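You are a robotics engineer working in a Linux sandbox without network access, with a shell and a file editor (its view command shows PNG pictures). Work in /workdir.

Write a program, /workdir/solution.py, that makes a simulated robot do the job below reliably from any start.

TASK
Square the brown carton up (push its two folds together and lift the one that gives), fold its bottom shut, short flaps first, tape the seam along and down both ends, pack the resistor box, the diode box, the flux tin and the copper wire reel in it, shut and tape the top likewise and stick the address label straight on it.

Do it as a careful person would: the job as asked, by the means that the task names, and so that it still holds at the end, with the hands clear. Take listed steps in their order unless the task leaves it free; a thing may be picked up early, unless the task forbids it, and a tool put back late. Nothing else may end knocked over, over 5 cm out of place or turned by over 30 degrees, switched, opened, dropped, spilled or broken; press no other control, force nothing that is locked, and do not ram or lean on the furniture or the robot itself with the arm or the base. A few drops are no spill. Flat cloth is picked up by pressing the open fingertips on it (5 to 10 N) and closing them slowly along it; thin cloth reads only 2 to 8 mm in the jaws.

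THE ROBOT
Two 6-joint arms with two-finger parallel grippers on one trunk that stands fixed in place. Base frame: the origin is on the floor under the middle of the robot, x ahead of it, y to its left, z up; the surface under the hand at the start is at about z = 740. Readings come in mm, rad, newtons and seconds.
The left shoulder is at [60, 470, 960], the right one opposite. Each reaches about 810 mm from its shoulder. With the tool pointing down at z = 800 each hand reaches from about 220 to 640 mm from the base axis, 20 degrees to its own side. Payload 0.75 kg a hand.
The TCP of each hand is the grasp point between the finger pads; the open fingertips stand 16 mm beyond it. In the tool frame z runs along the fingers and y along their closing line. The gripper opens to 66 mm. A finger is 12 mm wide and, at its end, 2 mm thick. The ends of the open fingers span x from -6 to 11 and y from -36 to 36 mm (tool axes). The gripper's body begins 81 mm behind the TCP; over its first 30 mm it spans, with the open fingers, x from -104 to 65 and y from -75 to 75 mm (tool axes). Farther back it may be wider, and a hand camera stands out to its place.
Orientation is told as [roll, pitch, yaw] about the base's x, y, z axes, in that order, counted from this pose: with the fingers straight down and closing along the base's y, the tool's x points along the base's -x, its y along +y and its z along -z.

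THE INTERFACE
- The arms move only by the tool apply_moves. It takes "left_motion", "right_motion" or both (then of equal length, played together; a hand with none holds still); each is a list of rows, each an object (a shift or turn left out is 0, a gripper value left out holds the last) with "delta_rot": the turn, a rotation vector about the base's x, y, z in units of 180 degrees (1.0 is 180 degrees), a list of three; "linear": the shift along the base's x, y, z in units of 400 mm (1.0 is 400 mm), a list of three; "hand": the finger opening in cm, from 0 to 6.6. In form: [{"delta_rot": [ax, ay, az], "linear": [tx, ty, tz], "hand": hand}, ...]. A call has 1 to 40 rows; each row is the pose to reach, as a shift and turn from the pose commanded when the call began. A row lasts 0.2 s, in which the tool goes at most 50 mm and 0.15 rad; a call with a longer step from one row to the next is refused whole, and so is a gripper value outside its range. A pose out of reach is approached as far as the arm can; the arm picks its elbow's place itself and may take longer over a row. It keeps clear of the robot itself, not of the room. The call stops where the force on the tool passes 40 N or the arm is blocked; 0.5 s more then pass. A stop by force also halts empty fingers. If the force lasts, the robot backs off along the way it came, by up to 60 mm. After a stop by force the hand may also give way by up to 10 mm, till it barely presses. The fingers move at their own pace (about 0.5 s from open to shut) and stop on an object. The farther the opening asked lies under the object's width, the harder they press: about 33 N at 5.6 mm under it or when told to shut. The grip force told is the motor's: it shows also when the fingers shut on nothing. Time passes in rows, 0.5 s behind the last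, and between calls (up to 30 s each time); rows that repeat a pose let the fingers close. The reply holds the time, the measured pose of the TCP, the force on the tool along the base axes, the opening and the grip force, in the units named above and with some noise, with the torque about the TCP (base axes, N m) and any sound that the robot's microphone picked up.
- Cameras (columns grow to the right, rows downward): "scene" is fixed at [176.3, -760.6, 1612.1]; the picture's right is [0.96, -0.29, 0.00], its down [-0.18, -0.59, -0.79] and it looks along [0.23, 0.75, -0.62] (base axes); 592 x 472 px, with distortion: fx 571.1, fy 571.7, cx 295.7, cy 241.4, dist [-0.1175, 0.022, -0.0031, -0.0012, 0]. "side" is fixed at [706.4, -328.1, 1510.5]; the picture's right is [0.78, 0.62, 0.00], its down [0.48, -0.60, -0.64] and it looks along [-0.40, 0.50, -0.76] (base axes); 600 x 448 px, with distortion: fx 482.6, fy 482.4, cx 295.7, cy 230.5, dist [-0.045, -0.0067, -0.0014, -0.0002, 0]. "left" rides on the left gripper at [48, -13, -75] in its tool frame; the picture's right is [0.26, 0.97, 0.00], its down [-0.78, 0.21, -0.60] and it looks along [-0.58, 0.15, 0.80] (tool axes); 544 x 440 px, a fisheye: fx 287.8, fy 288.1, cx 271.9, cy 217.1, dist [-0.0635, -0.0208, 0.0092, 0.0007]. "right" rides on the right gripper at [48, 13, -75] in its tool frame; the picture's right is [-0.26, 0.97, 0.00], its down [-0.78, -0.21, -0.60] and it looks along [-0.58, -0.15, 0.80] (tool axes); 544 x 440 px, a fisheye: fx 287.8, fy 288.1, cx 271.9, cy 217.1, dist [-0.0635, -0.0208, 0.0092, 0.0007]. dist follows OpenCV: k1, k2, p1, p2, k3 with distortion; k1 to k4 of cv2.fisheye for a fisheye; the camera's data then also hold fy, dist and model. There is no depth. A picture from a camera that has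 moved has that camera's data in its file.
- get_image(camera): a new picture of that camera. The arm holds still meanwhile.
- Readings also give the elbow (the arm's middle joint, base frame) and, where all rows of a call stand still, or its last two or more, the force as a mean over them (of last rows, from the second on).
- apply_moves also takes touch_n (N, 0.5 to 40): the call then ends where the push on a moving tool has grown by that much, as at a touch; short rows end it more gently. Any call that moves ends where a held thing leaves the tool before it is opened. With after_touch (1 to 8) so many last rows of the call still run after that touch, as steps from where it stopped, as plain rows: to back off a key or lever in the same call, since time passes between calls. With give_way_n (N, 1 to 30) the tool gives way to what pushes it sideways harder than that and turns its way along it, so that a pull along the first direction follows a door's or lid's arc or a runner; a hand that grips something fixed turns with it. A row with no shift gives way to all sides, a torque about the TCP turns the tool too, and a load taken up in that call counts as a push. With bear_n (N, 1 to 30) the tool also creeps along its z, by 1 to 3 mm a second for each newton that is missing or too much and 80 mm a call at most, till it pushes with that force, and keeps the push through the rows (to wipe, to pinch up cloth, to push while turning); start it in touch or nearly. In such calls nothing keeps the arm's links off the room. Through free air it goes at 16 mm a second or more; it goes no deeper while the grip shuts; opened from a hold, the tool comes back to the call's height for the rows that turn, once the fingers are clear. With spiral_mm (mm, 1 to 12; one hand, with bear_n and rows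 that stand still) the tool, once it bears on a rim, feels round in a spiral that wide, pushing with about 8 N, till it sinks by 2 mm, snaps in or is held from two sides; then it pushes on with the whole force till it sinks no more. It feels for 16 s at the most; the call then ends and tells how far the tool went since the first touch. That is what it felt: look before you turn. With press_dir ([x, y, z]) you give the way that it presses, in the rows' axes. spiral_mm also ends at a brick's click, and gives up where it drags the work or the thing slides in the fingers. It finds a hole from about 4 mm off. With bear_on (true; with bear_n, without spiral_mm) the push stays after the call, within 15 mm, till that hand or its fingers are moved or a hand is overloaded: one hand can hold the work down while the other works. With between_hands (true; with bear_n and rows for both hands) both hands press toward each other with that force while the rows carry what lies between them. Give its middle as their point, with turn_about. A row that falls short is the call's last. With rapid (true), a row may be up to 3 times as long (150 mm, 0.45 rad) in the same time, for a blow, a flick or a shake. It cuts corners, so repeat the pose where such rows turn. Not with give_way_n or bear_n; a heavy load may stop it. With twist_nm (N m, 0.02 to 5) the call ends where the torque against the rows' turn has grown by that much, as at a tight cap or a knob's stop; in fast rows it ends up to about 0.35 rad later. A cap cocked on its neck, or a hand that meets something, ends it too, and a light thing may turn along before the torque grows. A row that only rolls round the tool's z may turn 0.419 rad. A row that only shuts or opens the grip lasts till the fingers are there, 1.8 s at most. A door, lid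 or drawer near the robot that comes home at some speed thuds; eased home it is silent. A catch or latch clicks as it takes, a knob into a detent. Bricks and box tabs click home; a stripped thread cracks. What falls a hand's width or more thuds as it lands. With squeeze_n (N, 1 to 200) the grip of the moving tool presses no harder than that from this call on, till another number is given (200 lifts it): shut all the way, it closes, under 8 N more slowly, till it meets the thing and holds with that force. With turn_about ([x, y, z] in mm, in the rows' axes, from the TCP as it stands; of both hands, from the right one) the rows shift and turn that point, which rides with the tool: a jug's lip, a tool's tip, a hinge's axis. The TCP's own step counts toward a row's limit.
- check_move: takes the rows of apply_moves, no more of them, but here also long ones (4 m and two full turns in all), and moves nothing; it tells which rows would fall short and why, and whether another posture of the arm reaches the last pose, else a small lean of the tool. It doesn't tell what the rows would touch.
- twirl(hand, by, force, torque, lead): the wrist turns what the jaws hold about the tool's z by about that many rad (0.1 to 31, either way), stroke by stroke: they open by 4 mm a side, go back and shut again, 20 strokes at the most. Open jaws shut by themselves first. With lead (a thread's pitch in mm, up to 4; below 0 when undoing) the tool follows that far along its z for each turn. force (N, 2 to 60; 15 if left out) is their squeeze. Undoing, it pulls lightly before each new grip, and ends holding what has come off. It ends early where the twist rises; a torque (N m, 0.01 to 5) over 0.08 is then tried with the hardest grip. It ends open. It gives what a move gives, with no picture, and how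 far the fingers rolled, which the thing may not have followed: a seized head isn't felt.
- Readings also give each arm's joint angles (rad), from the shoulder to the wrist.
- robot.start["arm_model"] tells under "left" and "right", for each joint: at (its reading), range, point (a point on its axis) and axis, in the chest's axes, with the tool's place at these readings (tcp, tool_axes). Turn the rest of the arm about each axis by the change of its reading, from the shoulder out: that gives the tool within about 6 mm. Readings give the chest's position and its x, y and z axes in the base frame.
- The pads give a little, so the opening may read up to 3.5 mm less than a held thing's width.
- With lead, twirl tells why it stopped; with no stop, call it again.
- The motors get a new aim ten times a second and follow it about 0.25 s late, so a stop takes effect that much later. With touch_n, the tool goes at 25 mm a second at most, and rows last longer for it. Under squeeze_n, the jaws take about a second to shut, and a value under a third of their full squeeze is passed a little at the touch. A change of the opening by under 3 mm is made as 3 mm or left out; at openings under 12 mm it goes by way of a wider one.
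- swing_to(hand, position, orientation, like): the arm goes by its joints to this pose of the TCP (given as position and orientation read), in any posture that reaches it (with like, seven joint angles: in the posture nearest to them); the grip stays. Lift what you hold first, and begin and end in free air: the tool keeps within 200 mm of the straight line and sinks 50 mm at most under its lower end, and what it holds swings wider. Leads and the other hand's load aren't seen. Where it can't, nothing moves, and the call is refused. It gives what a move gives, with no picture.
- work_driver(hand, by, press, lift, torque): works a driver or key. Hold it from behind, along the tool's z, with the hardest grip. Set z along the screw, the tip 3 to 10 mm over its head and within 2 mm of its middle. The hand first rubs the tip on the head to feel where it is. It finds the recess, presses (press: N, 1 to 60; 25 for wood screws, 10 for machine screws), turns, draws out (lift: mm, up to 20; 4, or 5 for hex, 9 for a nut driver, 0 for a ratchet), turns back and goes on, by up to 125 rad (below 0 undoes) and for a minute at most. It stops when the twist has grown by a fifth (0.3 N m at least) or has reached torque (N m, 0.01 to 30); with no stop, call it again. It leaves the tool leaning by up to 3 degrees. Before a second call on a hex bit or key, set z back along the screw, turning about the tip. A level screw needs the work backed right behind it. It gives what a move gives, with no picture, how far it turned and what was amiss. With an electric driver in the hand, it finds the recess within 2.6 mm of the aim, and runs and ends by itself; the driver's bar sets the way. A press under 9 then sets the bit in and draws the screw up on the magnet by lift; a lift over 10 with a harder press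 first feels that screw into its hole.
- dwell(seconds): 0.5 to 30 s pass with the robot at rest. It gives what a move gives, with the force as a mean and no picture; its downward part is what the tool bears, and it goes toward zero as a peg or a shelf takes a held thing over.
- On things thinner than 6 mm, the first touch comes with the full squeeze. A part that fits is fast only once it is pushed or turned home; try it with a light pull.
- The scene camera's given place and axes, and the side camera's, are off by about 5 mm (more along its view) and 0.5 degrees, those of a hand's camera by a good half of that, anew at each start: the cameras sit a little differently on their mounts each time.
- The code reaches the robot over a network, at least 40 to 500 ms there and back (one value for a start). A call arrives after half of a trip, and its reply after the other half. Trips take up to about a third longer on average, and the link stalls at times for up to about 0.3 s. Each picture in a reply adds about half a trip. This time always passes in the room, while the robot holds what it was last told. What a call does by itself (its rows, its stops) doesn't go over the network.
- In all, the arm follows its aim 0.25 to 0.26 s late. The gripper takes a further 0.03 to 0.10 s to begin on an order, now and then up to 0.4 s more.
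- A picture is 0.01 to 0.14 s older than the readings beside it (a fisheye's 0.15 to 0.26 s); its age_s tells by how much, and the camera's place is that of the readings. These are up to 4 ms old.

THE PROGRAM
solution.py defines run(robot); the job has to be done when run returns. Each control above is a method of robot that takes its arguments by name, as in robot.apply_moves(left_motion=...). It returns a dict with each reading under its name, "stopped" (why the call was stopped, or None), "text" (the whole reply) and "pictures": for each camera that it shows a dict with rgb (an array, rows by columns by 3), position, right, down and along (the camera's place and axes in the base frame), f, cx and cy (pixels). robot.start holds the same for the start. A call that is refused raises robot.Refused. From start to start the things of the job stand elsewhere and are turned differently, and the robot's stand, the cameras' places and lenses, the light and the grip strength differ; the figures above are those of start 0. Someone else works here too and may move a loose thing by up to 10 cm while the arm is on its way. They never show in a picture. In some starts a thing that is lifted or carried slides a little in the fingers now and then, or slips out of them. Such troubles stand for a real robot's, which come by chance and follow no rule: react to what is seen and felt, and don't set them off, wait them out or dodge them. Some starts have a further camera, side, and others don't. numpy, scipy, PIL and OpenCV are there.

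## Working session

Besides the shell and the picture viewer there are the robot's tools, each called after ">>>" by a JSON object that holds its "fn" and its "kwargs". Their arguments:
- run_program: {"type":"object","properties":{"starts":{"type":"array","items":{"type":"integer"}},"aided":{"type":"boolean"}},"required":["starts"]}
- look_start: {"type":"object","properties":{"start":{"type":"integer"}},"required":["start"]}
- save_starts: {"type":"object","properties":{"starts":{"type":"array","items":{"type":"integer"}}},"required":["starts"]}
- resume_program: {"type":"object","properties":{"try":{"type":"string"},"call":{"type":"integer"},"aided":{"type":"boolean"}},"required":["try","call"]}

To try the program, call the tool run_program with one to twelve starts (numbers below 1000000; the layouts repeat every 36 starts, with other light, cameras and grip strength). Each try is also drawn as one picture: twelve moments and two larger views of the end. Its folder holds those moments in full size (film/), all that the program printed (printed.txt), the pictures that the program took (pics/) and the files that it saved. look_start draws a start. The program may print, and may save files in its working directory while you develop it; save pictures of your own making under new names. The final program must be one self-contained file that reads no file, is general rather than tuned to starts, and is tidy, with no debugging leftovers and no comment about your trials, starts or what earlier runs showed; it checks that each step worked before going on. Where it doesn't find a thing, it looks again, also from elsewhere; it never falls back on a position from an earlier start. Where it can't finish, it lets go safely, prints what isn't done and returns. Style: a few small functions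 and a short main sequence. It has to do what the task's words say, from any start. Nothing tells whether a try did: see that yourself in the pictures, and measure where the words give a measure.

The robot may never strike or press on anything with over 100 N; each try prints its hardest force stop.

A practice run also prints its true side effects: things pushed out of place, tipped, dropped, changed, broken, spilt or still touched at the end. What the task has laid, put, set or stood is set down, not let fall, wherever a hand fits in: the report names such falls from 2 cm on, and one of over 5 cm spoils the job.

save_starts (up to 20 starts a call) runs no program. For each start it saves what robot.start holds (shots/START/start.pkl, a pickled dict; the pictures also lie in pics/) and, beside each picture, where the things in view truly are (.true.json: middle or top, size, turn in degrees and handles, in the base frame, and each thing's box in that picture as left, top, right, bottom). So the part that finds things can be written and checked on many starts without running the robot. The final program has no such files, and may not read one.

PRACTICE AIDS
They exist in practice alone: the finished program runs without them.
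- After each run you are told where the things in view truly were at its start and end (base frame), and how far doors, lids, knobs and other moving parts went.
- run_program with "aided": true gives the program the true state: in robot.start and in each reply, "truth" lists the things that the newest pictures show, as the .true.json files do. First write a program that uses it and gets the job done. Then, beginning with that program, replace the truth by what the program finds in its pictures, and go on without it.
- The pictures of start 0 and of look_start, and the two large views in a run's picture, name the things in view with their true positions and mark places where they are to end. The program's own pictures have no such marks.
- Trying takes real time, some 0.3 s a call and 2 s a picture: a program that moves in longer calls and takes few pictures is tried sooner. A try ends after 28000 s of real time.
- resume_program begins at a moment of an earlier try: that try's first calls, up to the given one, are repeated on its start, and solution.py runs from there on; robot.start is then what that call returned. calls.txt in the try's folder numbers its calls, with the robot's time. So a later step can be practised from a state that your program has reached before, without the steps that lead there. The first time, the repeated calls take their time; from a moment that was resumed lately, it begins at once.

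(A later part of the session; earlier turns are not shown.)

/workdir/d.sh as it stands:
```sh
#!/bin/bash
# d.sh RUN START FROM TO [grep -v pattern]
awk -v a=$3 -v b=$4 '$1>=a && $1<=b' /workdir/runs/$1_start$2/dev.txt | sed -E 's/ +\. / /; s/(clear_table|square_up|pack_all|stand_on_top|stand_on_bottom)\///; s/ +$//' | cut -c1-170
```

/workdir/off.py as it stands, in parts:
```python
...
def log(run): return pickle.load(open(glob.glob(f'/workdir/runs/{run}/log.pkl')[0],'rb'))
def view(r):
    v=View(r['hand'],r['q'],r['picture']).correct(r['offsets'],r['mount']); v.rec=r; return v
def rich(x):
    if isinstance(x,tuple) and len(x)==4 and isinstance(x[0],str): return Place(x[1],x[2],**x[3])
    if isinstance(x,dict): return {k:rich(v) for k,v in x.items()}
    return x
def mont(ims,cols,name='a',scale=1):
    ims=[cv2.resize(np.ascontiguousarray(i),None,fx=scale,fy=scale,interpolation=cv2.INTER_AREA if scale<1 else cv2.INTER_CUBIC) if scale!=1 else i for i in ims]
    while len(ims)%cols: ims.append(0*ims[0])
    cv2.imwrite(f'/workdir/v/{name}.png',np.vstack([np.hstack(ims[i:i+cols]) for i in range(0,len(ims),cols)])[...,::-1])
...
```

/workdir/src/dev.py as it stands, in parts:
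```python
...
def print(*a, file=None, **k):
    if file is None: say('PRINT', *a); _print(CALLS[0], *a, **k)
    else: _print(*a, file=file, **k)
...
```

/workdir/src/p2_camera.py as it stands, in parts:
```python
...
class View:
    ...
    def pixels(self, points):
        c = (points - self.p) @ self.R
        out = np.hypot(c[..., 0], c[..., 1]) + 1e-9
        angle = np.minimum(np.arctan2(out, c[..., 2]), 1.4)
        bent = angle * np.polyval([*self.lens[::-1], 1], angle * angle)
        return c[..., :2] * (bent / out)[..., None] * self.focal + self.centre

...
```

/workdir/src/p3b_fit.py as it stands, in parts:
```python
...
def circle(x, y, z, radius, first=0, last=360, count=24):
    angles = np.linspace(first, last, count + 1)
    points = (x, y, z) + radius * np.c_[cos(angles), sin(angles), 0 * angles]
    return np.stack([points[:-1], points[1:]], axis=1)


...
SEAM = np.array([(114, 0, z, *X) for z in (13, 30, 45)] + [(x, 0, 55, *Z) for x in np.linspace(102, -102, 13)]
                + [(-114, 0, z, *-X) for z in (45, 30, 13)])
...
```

```bash
cd /workdir; ./d.sh 090 1 325 380; echo; ./d.sh 090 1 838 860
```

```text
325 tape/take_gun t708 l 416,528,762 e-3,-1,-1 F5,1,-3 w45
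326 tape/take_gun t710 l 416,528,762 e-3,-1,-1 F2,0,0 w22
327 tape/take_gun t715 l 593,520,950 e2,1,-1 F-9,0,-4 w22
328 tape/take_gun t719 l 447,393,1174 e-2,0,3 F1,0,-7 w22
329 tape/take_gun t721 l 449,390,1189 e-2,-1,2 F4,2,0 w22
330 tape/take_gun t723 l 474,372,1178 e0,0,-2 F-6,-1,-9 w22
331 tape/take_gun t725 l 474,372,1177 e-1,0,-1 F-6,1,-9 w22
333 tape/take_gun/find_gun_in_hand grip TRUE a114 104,-40,222 GOT a116 104,-33,220 q143 0.2s
334 tape/take_gun t729 l 450,388,1191 e-2,0,1 F6,1,-1 w22
335 tape/take_gun t731 l 475,372,1180 e-1,0,-2 F-7,-1,-9 w22
336 tape/take_gun t732 l 474,370,1175 e0,1,2 F0,0,-2 w22
337 tape/take_gun t734 l 476,371,1176 e-1,0,1 F5,0,-1 w22
338 tape/take_gun t735 l 476,371,1177 e-1,0,1 F0,1,-8 w22
340 tape/take_gun/find_gun_in_hand grip TRUE a125 140,-39,200 GOT a125 138,-33,199 q148 0.2s
341 tape/roll_tape t740 l 573,317,1089 e0,0,-3 F-9,1,-7 w22
342 tape/roll_tape t741 l 574,317,1085 e-2,-1,0 F-2,0,-4 w22
343 tape/roll_tape t743 l 572,316,1084 e0,1,2 F3,0,-2 w22
344 tape/roll_tape t744 l 572,316,1087 e1,1,-1 F-1,0,-7 w22
345 tape/roll_tape t745 l 572,317,1086 e0,0,0 F11,0,0 w22
347 tape/roll_tape/find_gun_in_hand grip TRUE a124 140,-38,203 GOT a125 138,-33,200 q136 0.2s
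348 tape/roll_tape t751 l 537,295,1087 e-4,-8,0 F7,2,-4 w23
349 tape/roll_tape t757 l 520,276,1147 e-1,1,0 F10,-1,1 w22  heard: rip, rip, rip
350 tape/roll_tape t759 l 513,274,1145 e0,-2,0 F8,-1,7 w22  heard: rip
351 tape/roll_tape t763 l 471,244,1153 e0,-3,0 F8,0,9 w22  heard: rip
352 tape/roll_tape t764 r 365,180,944 e-1,0,4 F1,3,-3 w66
353 tape/roll_tape t766 r 399,125,947 e0,-1,-1 F-5,-7,0 w20
354 tape/roll_tape t768 r 399,123,926 e0,1,-3 F1,-1,3 w20
355 tape/roll_tape t769 r 397,123,925 e2,1,-7 F3,5,27 w20
356 tape/roll_tape t778 l 315,133,1165 e-55,-45,-5 F1,1,5 w22  heard: rip, rip, rip, rip, rip, rip
357 tape/roll_tape t782 l 264,91,1160 e-2,-2,0 F0,6,1 w22  heard: rip, rip
358 tape/roll_tape t791 l 134,-4,1087 e-1,-1,-2 F2,8,-6 w22
359 tape/roll_tape t792 l 134,-5,1076 e-1,0,-3 F-1,-2,-1 w22
360 tape/roll_tape t793 l 134,-5,1073 e0,0,1 F-1,-2,-1 w22
362 tape/roll_tape/find_gun_in_hand grip TRUE a123 135,-39,204 GOT a123 133,-31,210 q129 0.2s
363 tape/roll_tape t798 l 154,13,1074 e5,3,1 F-5,-10,-3 w23  heard: rip
364 tape/roll_tape t802 l 155,15,1031 e5,1,-1 F-5,-3,-3 w23
365 tape/roll_tape t807 l 199,45,1076 e2,1,1 F-3,-9,-2 w23  heard: snap
366 tape/roll_tape t810 l 165,19,1081 e0,1,-1 F2,8,-7 w23
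367 tape/roll_tape t814 l 162,17,1179 e-1,1,-3 F0,7,-10 w23
367 PRINT rips [3, 1, 1, 6, 2, 1]
368 tape t816 r 399,95,978 e0,-1,0 F5,7,0 w20
369 tape t819 r 299,-168,1018 e1,-2,2 F3,3,0 w20
370 tape/put_gun_back t820 l 164,18,1210 e-2,-1,-1 F1,8,-10 w23
371 tape/put_gun_back t829 l 646,520,1034 e-2,-2,-21 F1,0,-1 w22
372 tape/put_gun_back t830 l 645,520,1016 e-1,-2,-3 F1,0,-1 w22
373 tape/put_gun_back t832 l 644,518,1012 e0,0,0 F1,0,-2 w22
374 tape/put_gun_back t841 l 462,514,901 e-43,12,-125 F-1,-1,7 w59 stopped in row 37 (left hand): the force on the tool passed its limit at 47 N (the readings are from af
375 tape/put_gun_back t842 l 464,510,908 e-1,3,-7 F0,1,11 w54
376 tape/put_gun_back t843 r 297,-171,1018 e0,0,0 F0,-1,-1 w20
376 PRINT tape the seam: stopped in row 37 (left hand): the force on the tool passed its limit at 47 N (the readings are from after the stop); the commanded pose is now t
377 withdraw/put_gun_back t846 l 462,514,1203 e-1,-1,3 F-7,-2,-10 w22
378 withdraw/put_gun_back t852 l 644,520,1006 e0,-2,7 F0,1,-1 w22
379 withdraw/put_gun_back t853 l 645,517,1007 e-1,1,6 F1,1,-6 w22
380 withdraw/put_gun_back t855 l 645,517,1011 e-1,1,1 F1,0,-7 w22

838 tape/roll_tape t1899 l 130,6,1015 e-1,0,-2 F2,6,-5 w22
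839 tape/roll_tape t1900 l 130,7,1004 e-1,-1,-2 F0,-1,-3 w22
840 tape/roll_tape t1902 l 129,6,1001 e0,0,1 F2,6,-4 w22
842 tape/roll_tape/find_gun_in_hand grip TRUE a123 135,-40,207 GOT a123 134,-30,213 q138 0.3s
843 tape/roll_tape t1907 l 148,25,1004 e6,1,-2 F-6,-10,-5 w23  heard: rip
844 tape/roll_tape t1910 l 149,24,958 e5,1,-1 F-5,-4,-1 w23  heard: rip, snap, rip
845 tape/roll_tape t1915 l 195,53,1007 e3,2,-1 F-3,-6,-3 w23  heard: snap
846 tape/roll_tape t1919 l 161,29,1009 e0,1,0 F2,7,-6 w23
847 tape/roll_tape t1922 l 157,27,1107 e0,0,-2 F1,0,-8 w23
847 PRINT rips [1, 3, 1, 2, 5, 2, 1, 2]
848 tape t1924 r 401,95,904 e0,1,1 F4,6,-2 w20
849 tape t1927 r 299,-170,1017 e1,0,3 F2,4,-1 w20
850 tape/put_gun_back t1929 l 159,28,1210 e-1,-1,0 F0,7,-10 w23
851 tape/put_gun_back t1938 l 643,519,1038 e-2,-2,-22 F1,1,-1 w22
852 tape/put_gun_back t1939 l 643,519,1018 e-2,-2,-2 F1,0,-2 w22
853 tape/put_gun_back t1940 l 642,516,1015 e-1,1,1 F6,2,-4 w22
854 tape/put_gun_back t1947 l 457,525,884 e-43,1,-111 F2,0,2 w0 stopped in row 32 (left hand): the held thing left the tool; the commanded pose is now the measured one
855 tape/put_gun_back t1948 l 457,525,884 e0,0,1 F0,0,-1 w0
856 tape/put_gun_back t1950 r 298,-174,1017 e0,0,0 F1,0,-1 w20
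856 PRINT tape the seam: stopped in row 32 (left hand): the held thing left the tool; the commanded pose is now the measured one
856 PRINT Not done: QUIT stage 13
```

View /workdir/runs/090_start1/film.png

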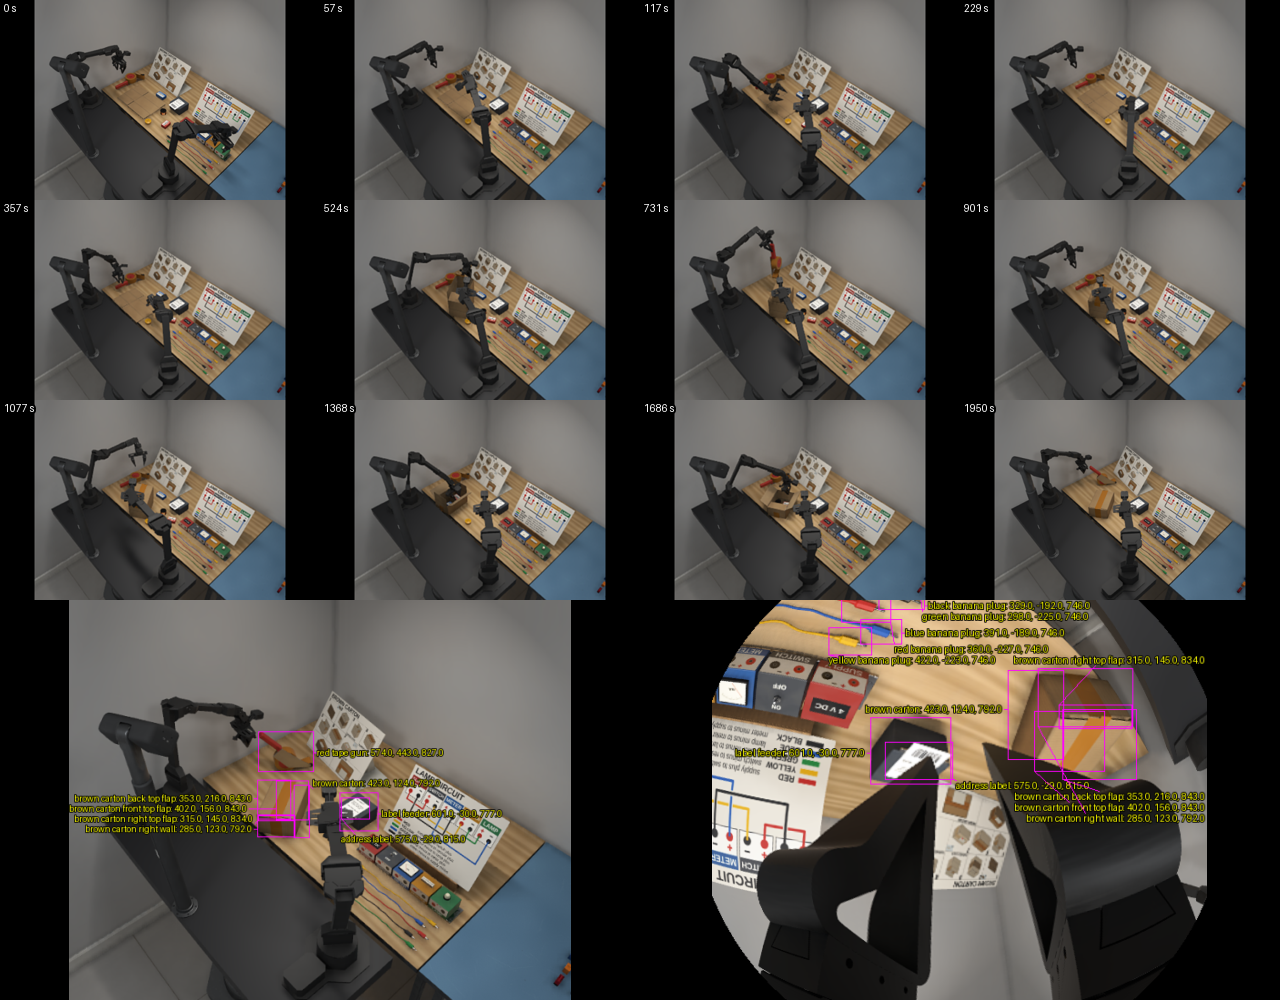

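```bash
cd /workdir; ls runs/090_start1 runs/090_start1/film
```

```text
runs/090_start1:
calls.txt
dev.txt
film
film.png
log.pkl
pics
printed.txt
solution.py
states.pkl

runs/090_start1/film:
00_0s.png
01_57s.png
02_117s.png
03_229s.png
04_357s.png
05_524s.png
06_731s.png
07_901s.png
08_1077s.png
09_1368s.png
10_1686s.png
11_1950s.png
```

```bash
cd /workdir; ./d.sh 090 5 296 370 | grep -v -E "take_gun t|put_gun_back t|viewpoint|find_carton t|untaped t"; echo; ./d.sh 090 3 400 470 | grep -v -E "take_gun t|put_gun_back t|viewpoint|find_carton t|untaped t"; ./d.sh 090 3 310 340 | grep -v -E "take_gun t|viewpoint|find_carton t|untaped t"
```

```text
297 tape/take_gun/find_gun gun TRUE 443,549,769 y1  GOT 443,550,769 y-1  q156 0.7s
310 tape/take_gun/find_gun_in_hand grip TRUE a118 119,-34,217 GOT a119 112,-34,218 q137 0.2s
311 tape/roll_tape t642 l 569,321,1086 e2,-1,0 F-11,1,-9 w22
312 tape/roll_tape t643 l 573,320,1087 e-2,0,0 F-9,2,-8 w22
313 tape/roll_tape t644 l 568,319,1082 e3,1,5 F11,-1,0 w22
314 tape/roll_tape t645 l 570,322,1083 e1,-1,3 F-8,0,-8 w22
315 tape/roll_tape t646 l 571,321,1091 e0,0,-4 F-11,1,-9 w22
317 tape/roll_tape/find_gun_in_hand grip TRUE a118 119,-32,217 GOT a119 112,-34,218 q134 0.2s
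318 tape/roll_tape t651 l 537,302,1087 e-6,-9,-1 F13,2,0 w23
319 tape/roll_tape t657 l 516,284,1147 e0,-1,1 F11,-2,1 w22  heard: rip
320 tape/roll_tape t659 l 510,282,1145 e0,-4,1 F9,-1,9 w22  heard: rip
321 tape/roll_tape t663 l 466,254,1153 e1,-5,1 F7,-1,9 w22  heard: rip, rip
322 tape/roll_tape t664 r 364,185,957 e-1,1,-9 F-1,-2,-3 w66
323 tape/roll_tape t666 r 396,127,943 e-1,1,3 F-7,-8,0 w20
324 tape/roll_tape t667 r 394,128,946 e0,0,0 F-6,-8,-2 w20
325 tape/roll_tape t668 r 396,128,924 e-2,0,-1 F2,2,6 w20
326 tape/roll_tape t670 r 395,128,923 e-1,0,-5 F5,7,28 w20
327 tape/roll_tape t679 l 308,146,1165 e-56,-45,-4 F4,-2,10 w22  heard: rip, rip, rip, rip, rip
328 tape/roll_tape t683 l 254,104,1160 e-1,-2,2 F1,4,1 w22  heard: rip, rip
329 tape/roll_tape t692 l 122,14,1085 e0,-3,1 F2,8,-6 w22
330 tape/roll_tape t692 l 121,14,1076 e2,-2,0 F1,-1,-2 w22
331 tape/roll_tape t694 l 121,11,1071 e1,0,4 F0,-2,-2 w22
332 tape/roll_tape t695 l 122,13,1075 e0,-2,0 F2,6,-5 w22
333 tape/roll_tape t696 l 122,10,1077 e0,2,-1 F-1,2,-4 w22
334 tape/roll_tape t697 l 122,12,1073 e0,-1,3 F-1,-3,-2 w22
336 tape/roll_tape/find_gun_in_hand grip TRUE a117 114,-36,221 GOT a116 105,-32,227 q130 0.2s
337 tape/roll_tape t702 l 144,29,1075 e6,0,1 F-5,-11,-2 w23  heard: rip
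338 tape/roll_tape t706 l 145,29,1030 e5,1,2 F-4,-2,-1 w23
339 tape/roll_tape t711 l 189,58,1076 e4,1,2 F-3,-7,-1 w23
340 tape/roll_tape t714 l 156,35,1080 e0,-1,1 F2,7,-6 w23
341 tape/roll_tape t717 l 152,33,1176 e0,-2,1 F1,8,-9 w23
341 PRINT rips [1, 1, 2, 5, 2, 1]
342 tape t719 r 392,96,969 e2,1,8 F5,8,-1 w20
343 tape t721 r 297,-170,1009 e2,0,11 F2,5,1 w20
357 tape/untaped/find_carton carton TRUE 374,193,866 y35 lstanding s87 c0 n101 f99 r90 l90 t0 GOT 378,190,866 y35 lstanding s87 c0 n101 f101 r90 l90 q91 1.6s
369 PRINT bare [0 1]
369 PRINT tape the seam: the tape does not cover the seam and both ends
370 withdraw/release t775 l 440,350,1073 e0,0,0 F1,1,-1 w66

401 tape/take_gun/find_gun gun TRUE 452,557,769 y5  GOT 457,556,769 y4  q152 0.6s
412 tape/take_gun/find_gun_in_hand grip TRUE a112 83,-31,238 GOT a113 86,-34,228 q127 0.2s
417 tape/take_gun/find_gun_in_hand grip TRUE a121 118,-32,222 GOT a121 118,-33,215 q137 0.2s
418 tape/roll_tape t825 l 576,320,1090 e0,0,-2 F-11,0,-9 w22
419 tape/roll_tape t826 l 576,320,1088 e0,0,0 F-12,1,-10 w22
421 tape/roll_tape/find_gun_in_hand grip TRUE a122 119,-30,221 GOT a122 121,-34,213 q125 0.3s
422 tape/roll_tape t830 l 542,300,1085 e-6,-9,2 F15,2,0 w23
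423 tape/roll_tape t836 l 522,281,1150 e0,0,-2 F13,-1,5 w22  heard: rip, rip, rip
424 tape/roll_tape t838 l 516,279,1148 e0,-3,-1 F10,0,11 w22  heard: rip
425 tape/roll_tape t841 l 474,249,1155 e0,-2,-1 F8,-2,11 w22  heard: rip, rip
426 tape/roll_tape t842 r 369,179,951 e1,0,-3 F0,-2,-3 w66
427 tape/roll_tape t844 r 405,122,947 e-1,0,-1 F-6,-8,-1 w20
428 tape/roll_tape t845 r 403,123,927 e0,-1,-4 F2,2,7 w20
429 tape/roll_tape t847 r 403,122,924 e1,1,-5 F2,1,24 w20
430 tape/roll_tape t855 l 317,140,1167 e-58,-43,-5 F4,-4,10 w22  heard: rip, rip, rip, rip, rip
431 tape/roll_tape t859 l 261,99,1163 e0,-1,0 F0,4,1 w22  heard: rip, rip
432 tape/roll_tape t867 l 131,8,1088 e-1,-1,-2 F2,8,-7 w22
433 tape/roll_tape t868 l 130,9,1078 e0,-2,-3 F0,0,-2 w22
434 tape/roll_tape t869 l 129,5,1074 e0,2,1 F0,2,-4 w22
435 tape/roll_tape t870 l 130,8,1075 e0,-1,1 F-2,-9,-4 w22
436 tape/roll_tape t871 l 130,7,1076 e0,0,-1 F1,7,-6 w22
438 tape/roll_tape/find_gun_in_hand grip TRUE a120 112,-37,226 GOT a120 113,-32,221 q122 0.2s
439 tape/roll_tape t875 l 152,25,1075 e5,3,0 F-4,-11,-2 w23
440 tape/roll_tape t879 l 153,26,1032 e4,2,-2 F-4,-4,-2 w23
441 tape/roll_tape t883 l 195,55,1077 e4,2,0 F-3,-8,-2 w23  heard: snap
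442 tape/roll_tape t886 l 163,33,1081 e0,-1,-1 F0,7,-7 w23
443 tape/roll_tape t890 l 160,31,1178 e0,-1,-2 F1,8,-10 w23
443 PRINT rips [3, 1, 2, 5, 2]
444 tape t891 r 403,93,977 e1,-1,1 F6,8,0 w20
445 tape t894 r 300,-169,1017 e0,-1,3 F3,4,1 w20
458 tape/untaped/find_carton carton TRUE 388,184,866 y35 lstanding s91 c0 n99 f99 r90 l90 t0 GOT 385,185,866 y35 lstanding s92 c0 n109 f1 r90 l61 q70 2.0s
470 PRINT bare [16 17 18]
470 PRINT tape the seam: the tape does not cover the seam and both ends
310 tape/roll_tape t597 r 401,126,927 e1,-1,-9 F6,8,28 w20
311 tape/roll_tape t605 l 326,148,1155 e-67,-49,6 F10,-1,5 w27
312 tape/roll_tape t609 l 259,100,1156 e1,-1,6 F0,5,-1 w24  heard: snap
313 tape/roll_tape t617 l 129,9,1087 e0,-1,-1 F3,8,-7 w22
314 tape/roll_tape t618 l 129,10,1079 e-1,-2,-3 F-1,-1,2 w22
315 tape/roll_tape t619 l 129,9,1074 e0,0,1 F-1,0,1 w22
316 tape/roll_tape t620 l 127,8,1073 e2,0,2 F3,5,-6 w22
317 tape/roll_tape t621 l 128,8,1076 e0,1,-1 F0,2,-7 w22
318 tape/roll_tape t622 l 129,7,1076 e-1,1,-1 F-2,-8,-4 w22
320 tape/roll_tape/find_gun_in_hand grip TRUE a145 199,-34,158 GOT a142 195,-32,158 q105 0.2s
321 tape/roll_tape t626 l 155,19,1077 e1,0,3 F-3,-6,-3 w22
322 tape/roll_tape t630 l 157,16,1044 e-1,3,-9 F-2,-2,4 w22
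323 tape/roll_tape t634 l 200,48,1078 e0,1,5 F-1,-5,-4 w22
324 tape/roll_tape t637 l 164,25,1086 e-1,0,0 F2,6,-7 w22
325 tape/roll_tape t641 l 159,21,1181 e1,1,1 F0,2,-8 w22
325 PRINT rips [3, 1]
326 tape t642 r 399,95,977 e2,0,1 F6,6,0 w20
327 tape t644 r 300,-169,1017 e0,-1,3 F3,4,2 w20
328 tape/put_gun_back t645 l 160,22,1218 e0,0,0 F2,7,-9 w22
329 tape/put_gun_back t654 l 596,547,1019 e0,4,0 F1,-1,-3 w22
330 tape/put_gun_back t655 l 596,552,1020 e0,-1,-1 F-5,-1,-2 w22
331 tape/put_gun_back t656 l 597,553,1021 e-1,-2,-2 F-4,0,-3 w22
332 tape/put_gun_back t657 l 595,552,1017 e0,-1,2 F1,0,-3 w22
333 tape/put_gun_back t658 l 595,550,1016 e1,1,3 F0,0,-3 w22
334 tape/put_gun_back t666 l 377,534,832 e-14,-2,-56 F0,1,5 w22
335 tape/put_gun_back t669 l 372,533,809 e-10,-2,-32 F-2,0,6 w22 stopped in row 8 (left hand): the force on the tool passed its limit at 40 N (the readings are from after
336 tape/put_gun_back t670 l 372,533,809 e0,0,-1 F2,0,8 w22
337 tape/put_gun_back t670 r 298,-171,1017 e0,0,0 F0,0,0 w20
337 PRINT tape the seam: stopped in row 8 (left hand): the force on the tool passed its limit at 40 N (the readings are from after the stop); the commanded pose is now th
338 withdraw/put_gun_back t673 l 372,533,1149 e0,0,3 F-5,0,-8 w22
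339 withdraw/put_gun_back t680 l 595,548,1014 e1,3,5 F0,0,-4 w22
340 withdraw/put_gun_back t681 l 595,553,1016 e0,-2,3 F0,1,-4 w22
```

```bash
cd /workdir; python3 - <<'E'
from off import *
L=log('090_start5')
for e in L:
    if e['kind']=='grip': print(e['T'].get('red tape gun')); print([k for k in e['T']]); break
for e in L:
    if e['kind']=='carton' and 'untaped' in e['where']:
        for k,t in e['T'].items():
            if 'carton' in k or 'tape' in k: print(k,{a:b for a,b in t.items() if a not in('name','box')})
        break
E
python3 - <<'E'
from off import *
ims=[]
for run in ('090_start5','090_start3','090_start1'):
    L=log(run); e=[e for e in L if e['kind']=='tape'][0]; box=rich(e['true'])
    for r in e['views']:
        v=view(r); im=v.rgb.copy()
        for u in v.pixels(box.p+SEAM[:,:3]@box.R.T): cv2.circle(im,tuple(np.int32(u)),1,(0,255,0),-1)
        ims.append(im)
mont(ims,2,scale=1)
E
```

```text
{'name': 'red tape gun', 'centre': [487.0, 383.0, 1086.0], 'size': [307.0, 125.0, 58.0], 'yaw': -67.0, 'tilt': 87, 'foot_top_z': [931.0, 1241.0], 'handles': [[469.0, 380.0, 1179.0]]}
['brown carton', 'resistor box', 'brown carton inside', 'diode box', 'flux tin', 'copper wire reel', 'address label', 'brown carton front bottom flap', 'brown carton back bottom flap', 'brown carton left bottom flap', 'brown carton right bottom flap', 'brown carton back wall', 'brown carton left wall', 'red tape gun', 'brown carton right wall', 'brown carton front top flap']
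brown carton {'centre': [415.0, 128.0, 866.0], 'size': [220.0, 101.0, 4.0], 'yaw': 35.0, 'tilt': 90, 'foot_top_z': [816.0, 917.0]}
brown carton inside {'top': [371.0, 191.0, 911.0], 'size': [208.0, 138.0], 'yaw': 35.0}
brown carton left bottom flap {'centre': [314.0, 149.0, 906.0], 'handles': [[325.0, 185.0, 900.0]], 'moves': 'turns', 'axis': [-0.54, 0.84, 0.0], 'pivot': [282.0, 129.0, 913.0], 'now': 101.5, 'shut_open': [90.0, 0.0]}
brown carton left wall {'centre': [282.0, 129.0, 866.0], 'moves': 'turns', 'axis': [0.0, 0.0, 1.0], 'pivot': [243.0, 193.0, 866.0], 'now': 87.4, 'shut_open': [90.0, 0.0]}
brown carton front bottom flap {'centre': [393.0, 159.0, 917.0], 'handles': [[347.0, 163.0, 916.0]], 'moves': 'turns', 'axis': [-0.82, -0.57, 0.0], 'pivot': [415.0, 128.0, 917.0], 'now': 90.6, 'shut_open': [90.0, 0.0]}
brown carton back bottom flap {'centre': [354.0, 226.0, 917.0], 'handles': [[401.0, 222.0, 917.0]], 'moves': 'turns', 'axis': [0.82, 0.57, 0.0], 'pivot': [332.0, 257.0, 917.0], 'now': 90.3, 'shut_open': [90.0, 0.0]}
brown carton right bottom flap {'centre': [434.0, 236.0, 907.0], 'handles': [[422.0, 201.0, 902.0]], 'moves': 'turns', 'axis': [0.54, -0.84, 0.0], 'pivot': [465.0, 257.0, 913.0], 'now': 99.7, 'shut_open': [90.0, 0.0]}
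brown carton back wall {'centre': [332.0, 257.0, 866.0], 'moves': 'turns', 'axis': [0.0, 0.0, 1.0], 'pivot': [424.0, 319.0, 866.0], 'now': 92.6, 'shut_open': [90.0, 0.0]}
brown carton left top flap {'centre': [282.0, 129.0, 782.0], 'handles': [[282.0, 129.0, 752.0]], 'moves': 'turns', 'axis': [0.54, -0.84, 0.0], 'pivot': [282.0, 129.0, 820.0], 'now': 0.0, 'shut_open': [90.0, 0.0]}
brown carton right wall {'centre': [465.0, 257.0, 866.0], 'moves': 'turns', 'axis': [0.0, 0.0, 1.0], 'pivot': [504.0, 192.0, 866.0], 'now': 87.4, 'shut_open': [90.0, 0.0]}
brown carton front top flap {'centre': [414.0, 129.0, 778.0], 'handles': [[414.0, 130.0, 748.0]], 'moves': 'turns', 'axis': [0.82, 0.57, 0.0], 'pivot': [415.0, 128.0, 816.0], 'now': 1.9, 'shut_open': [90.0, 0.0]}
```

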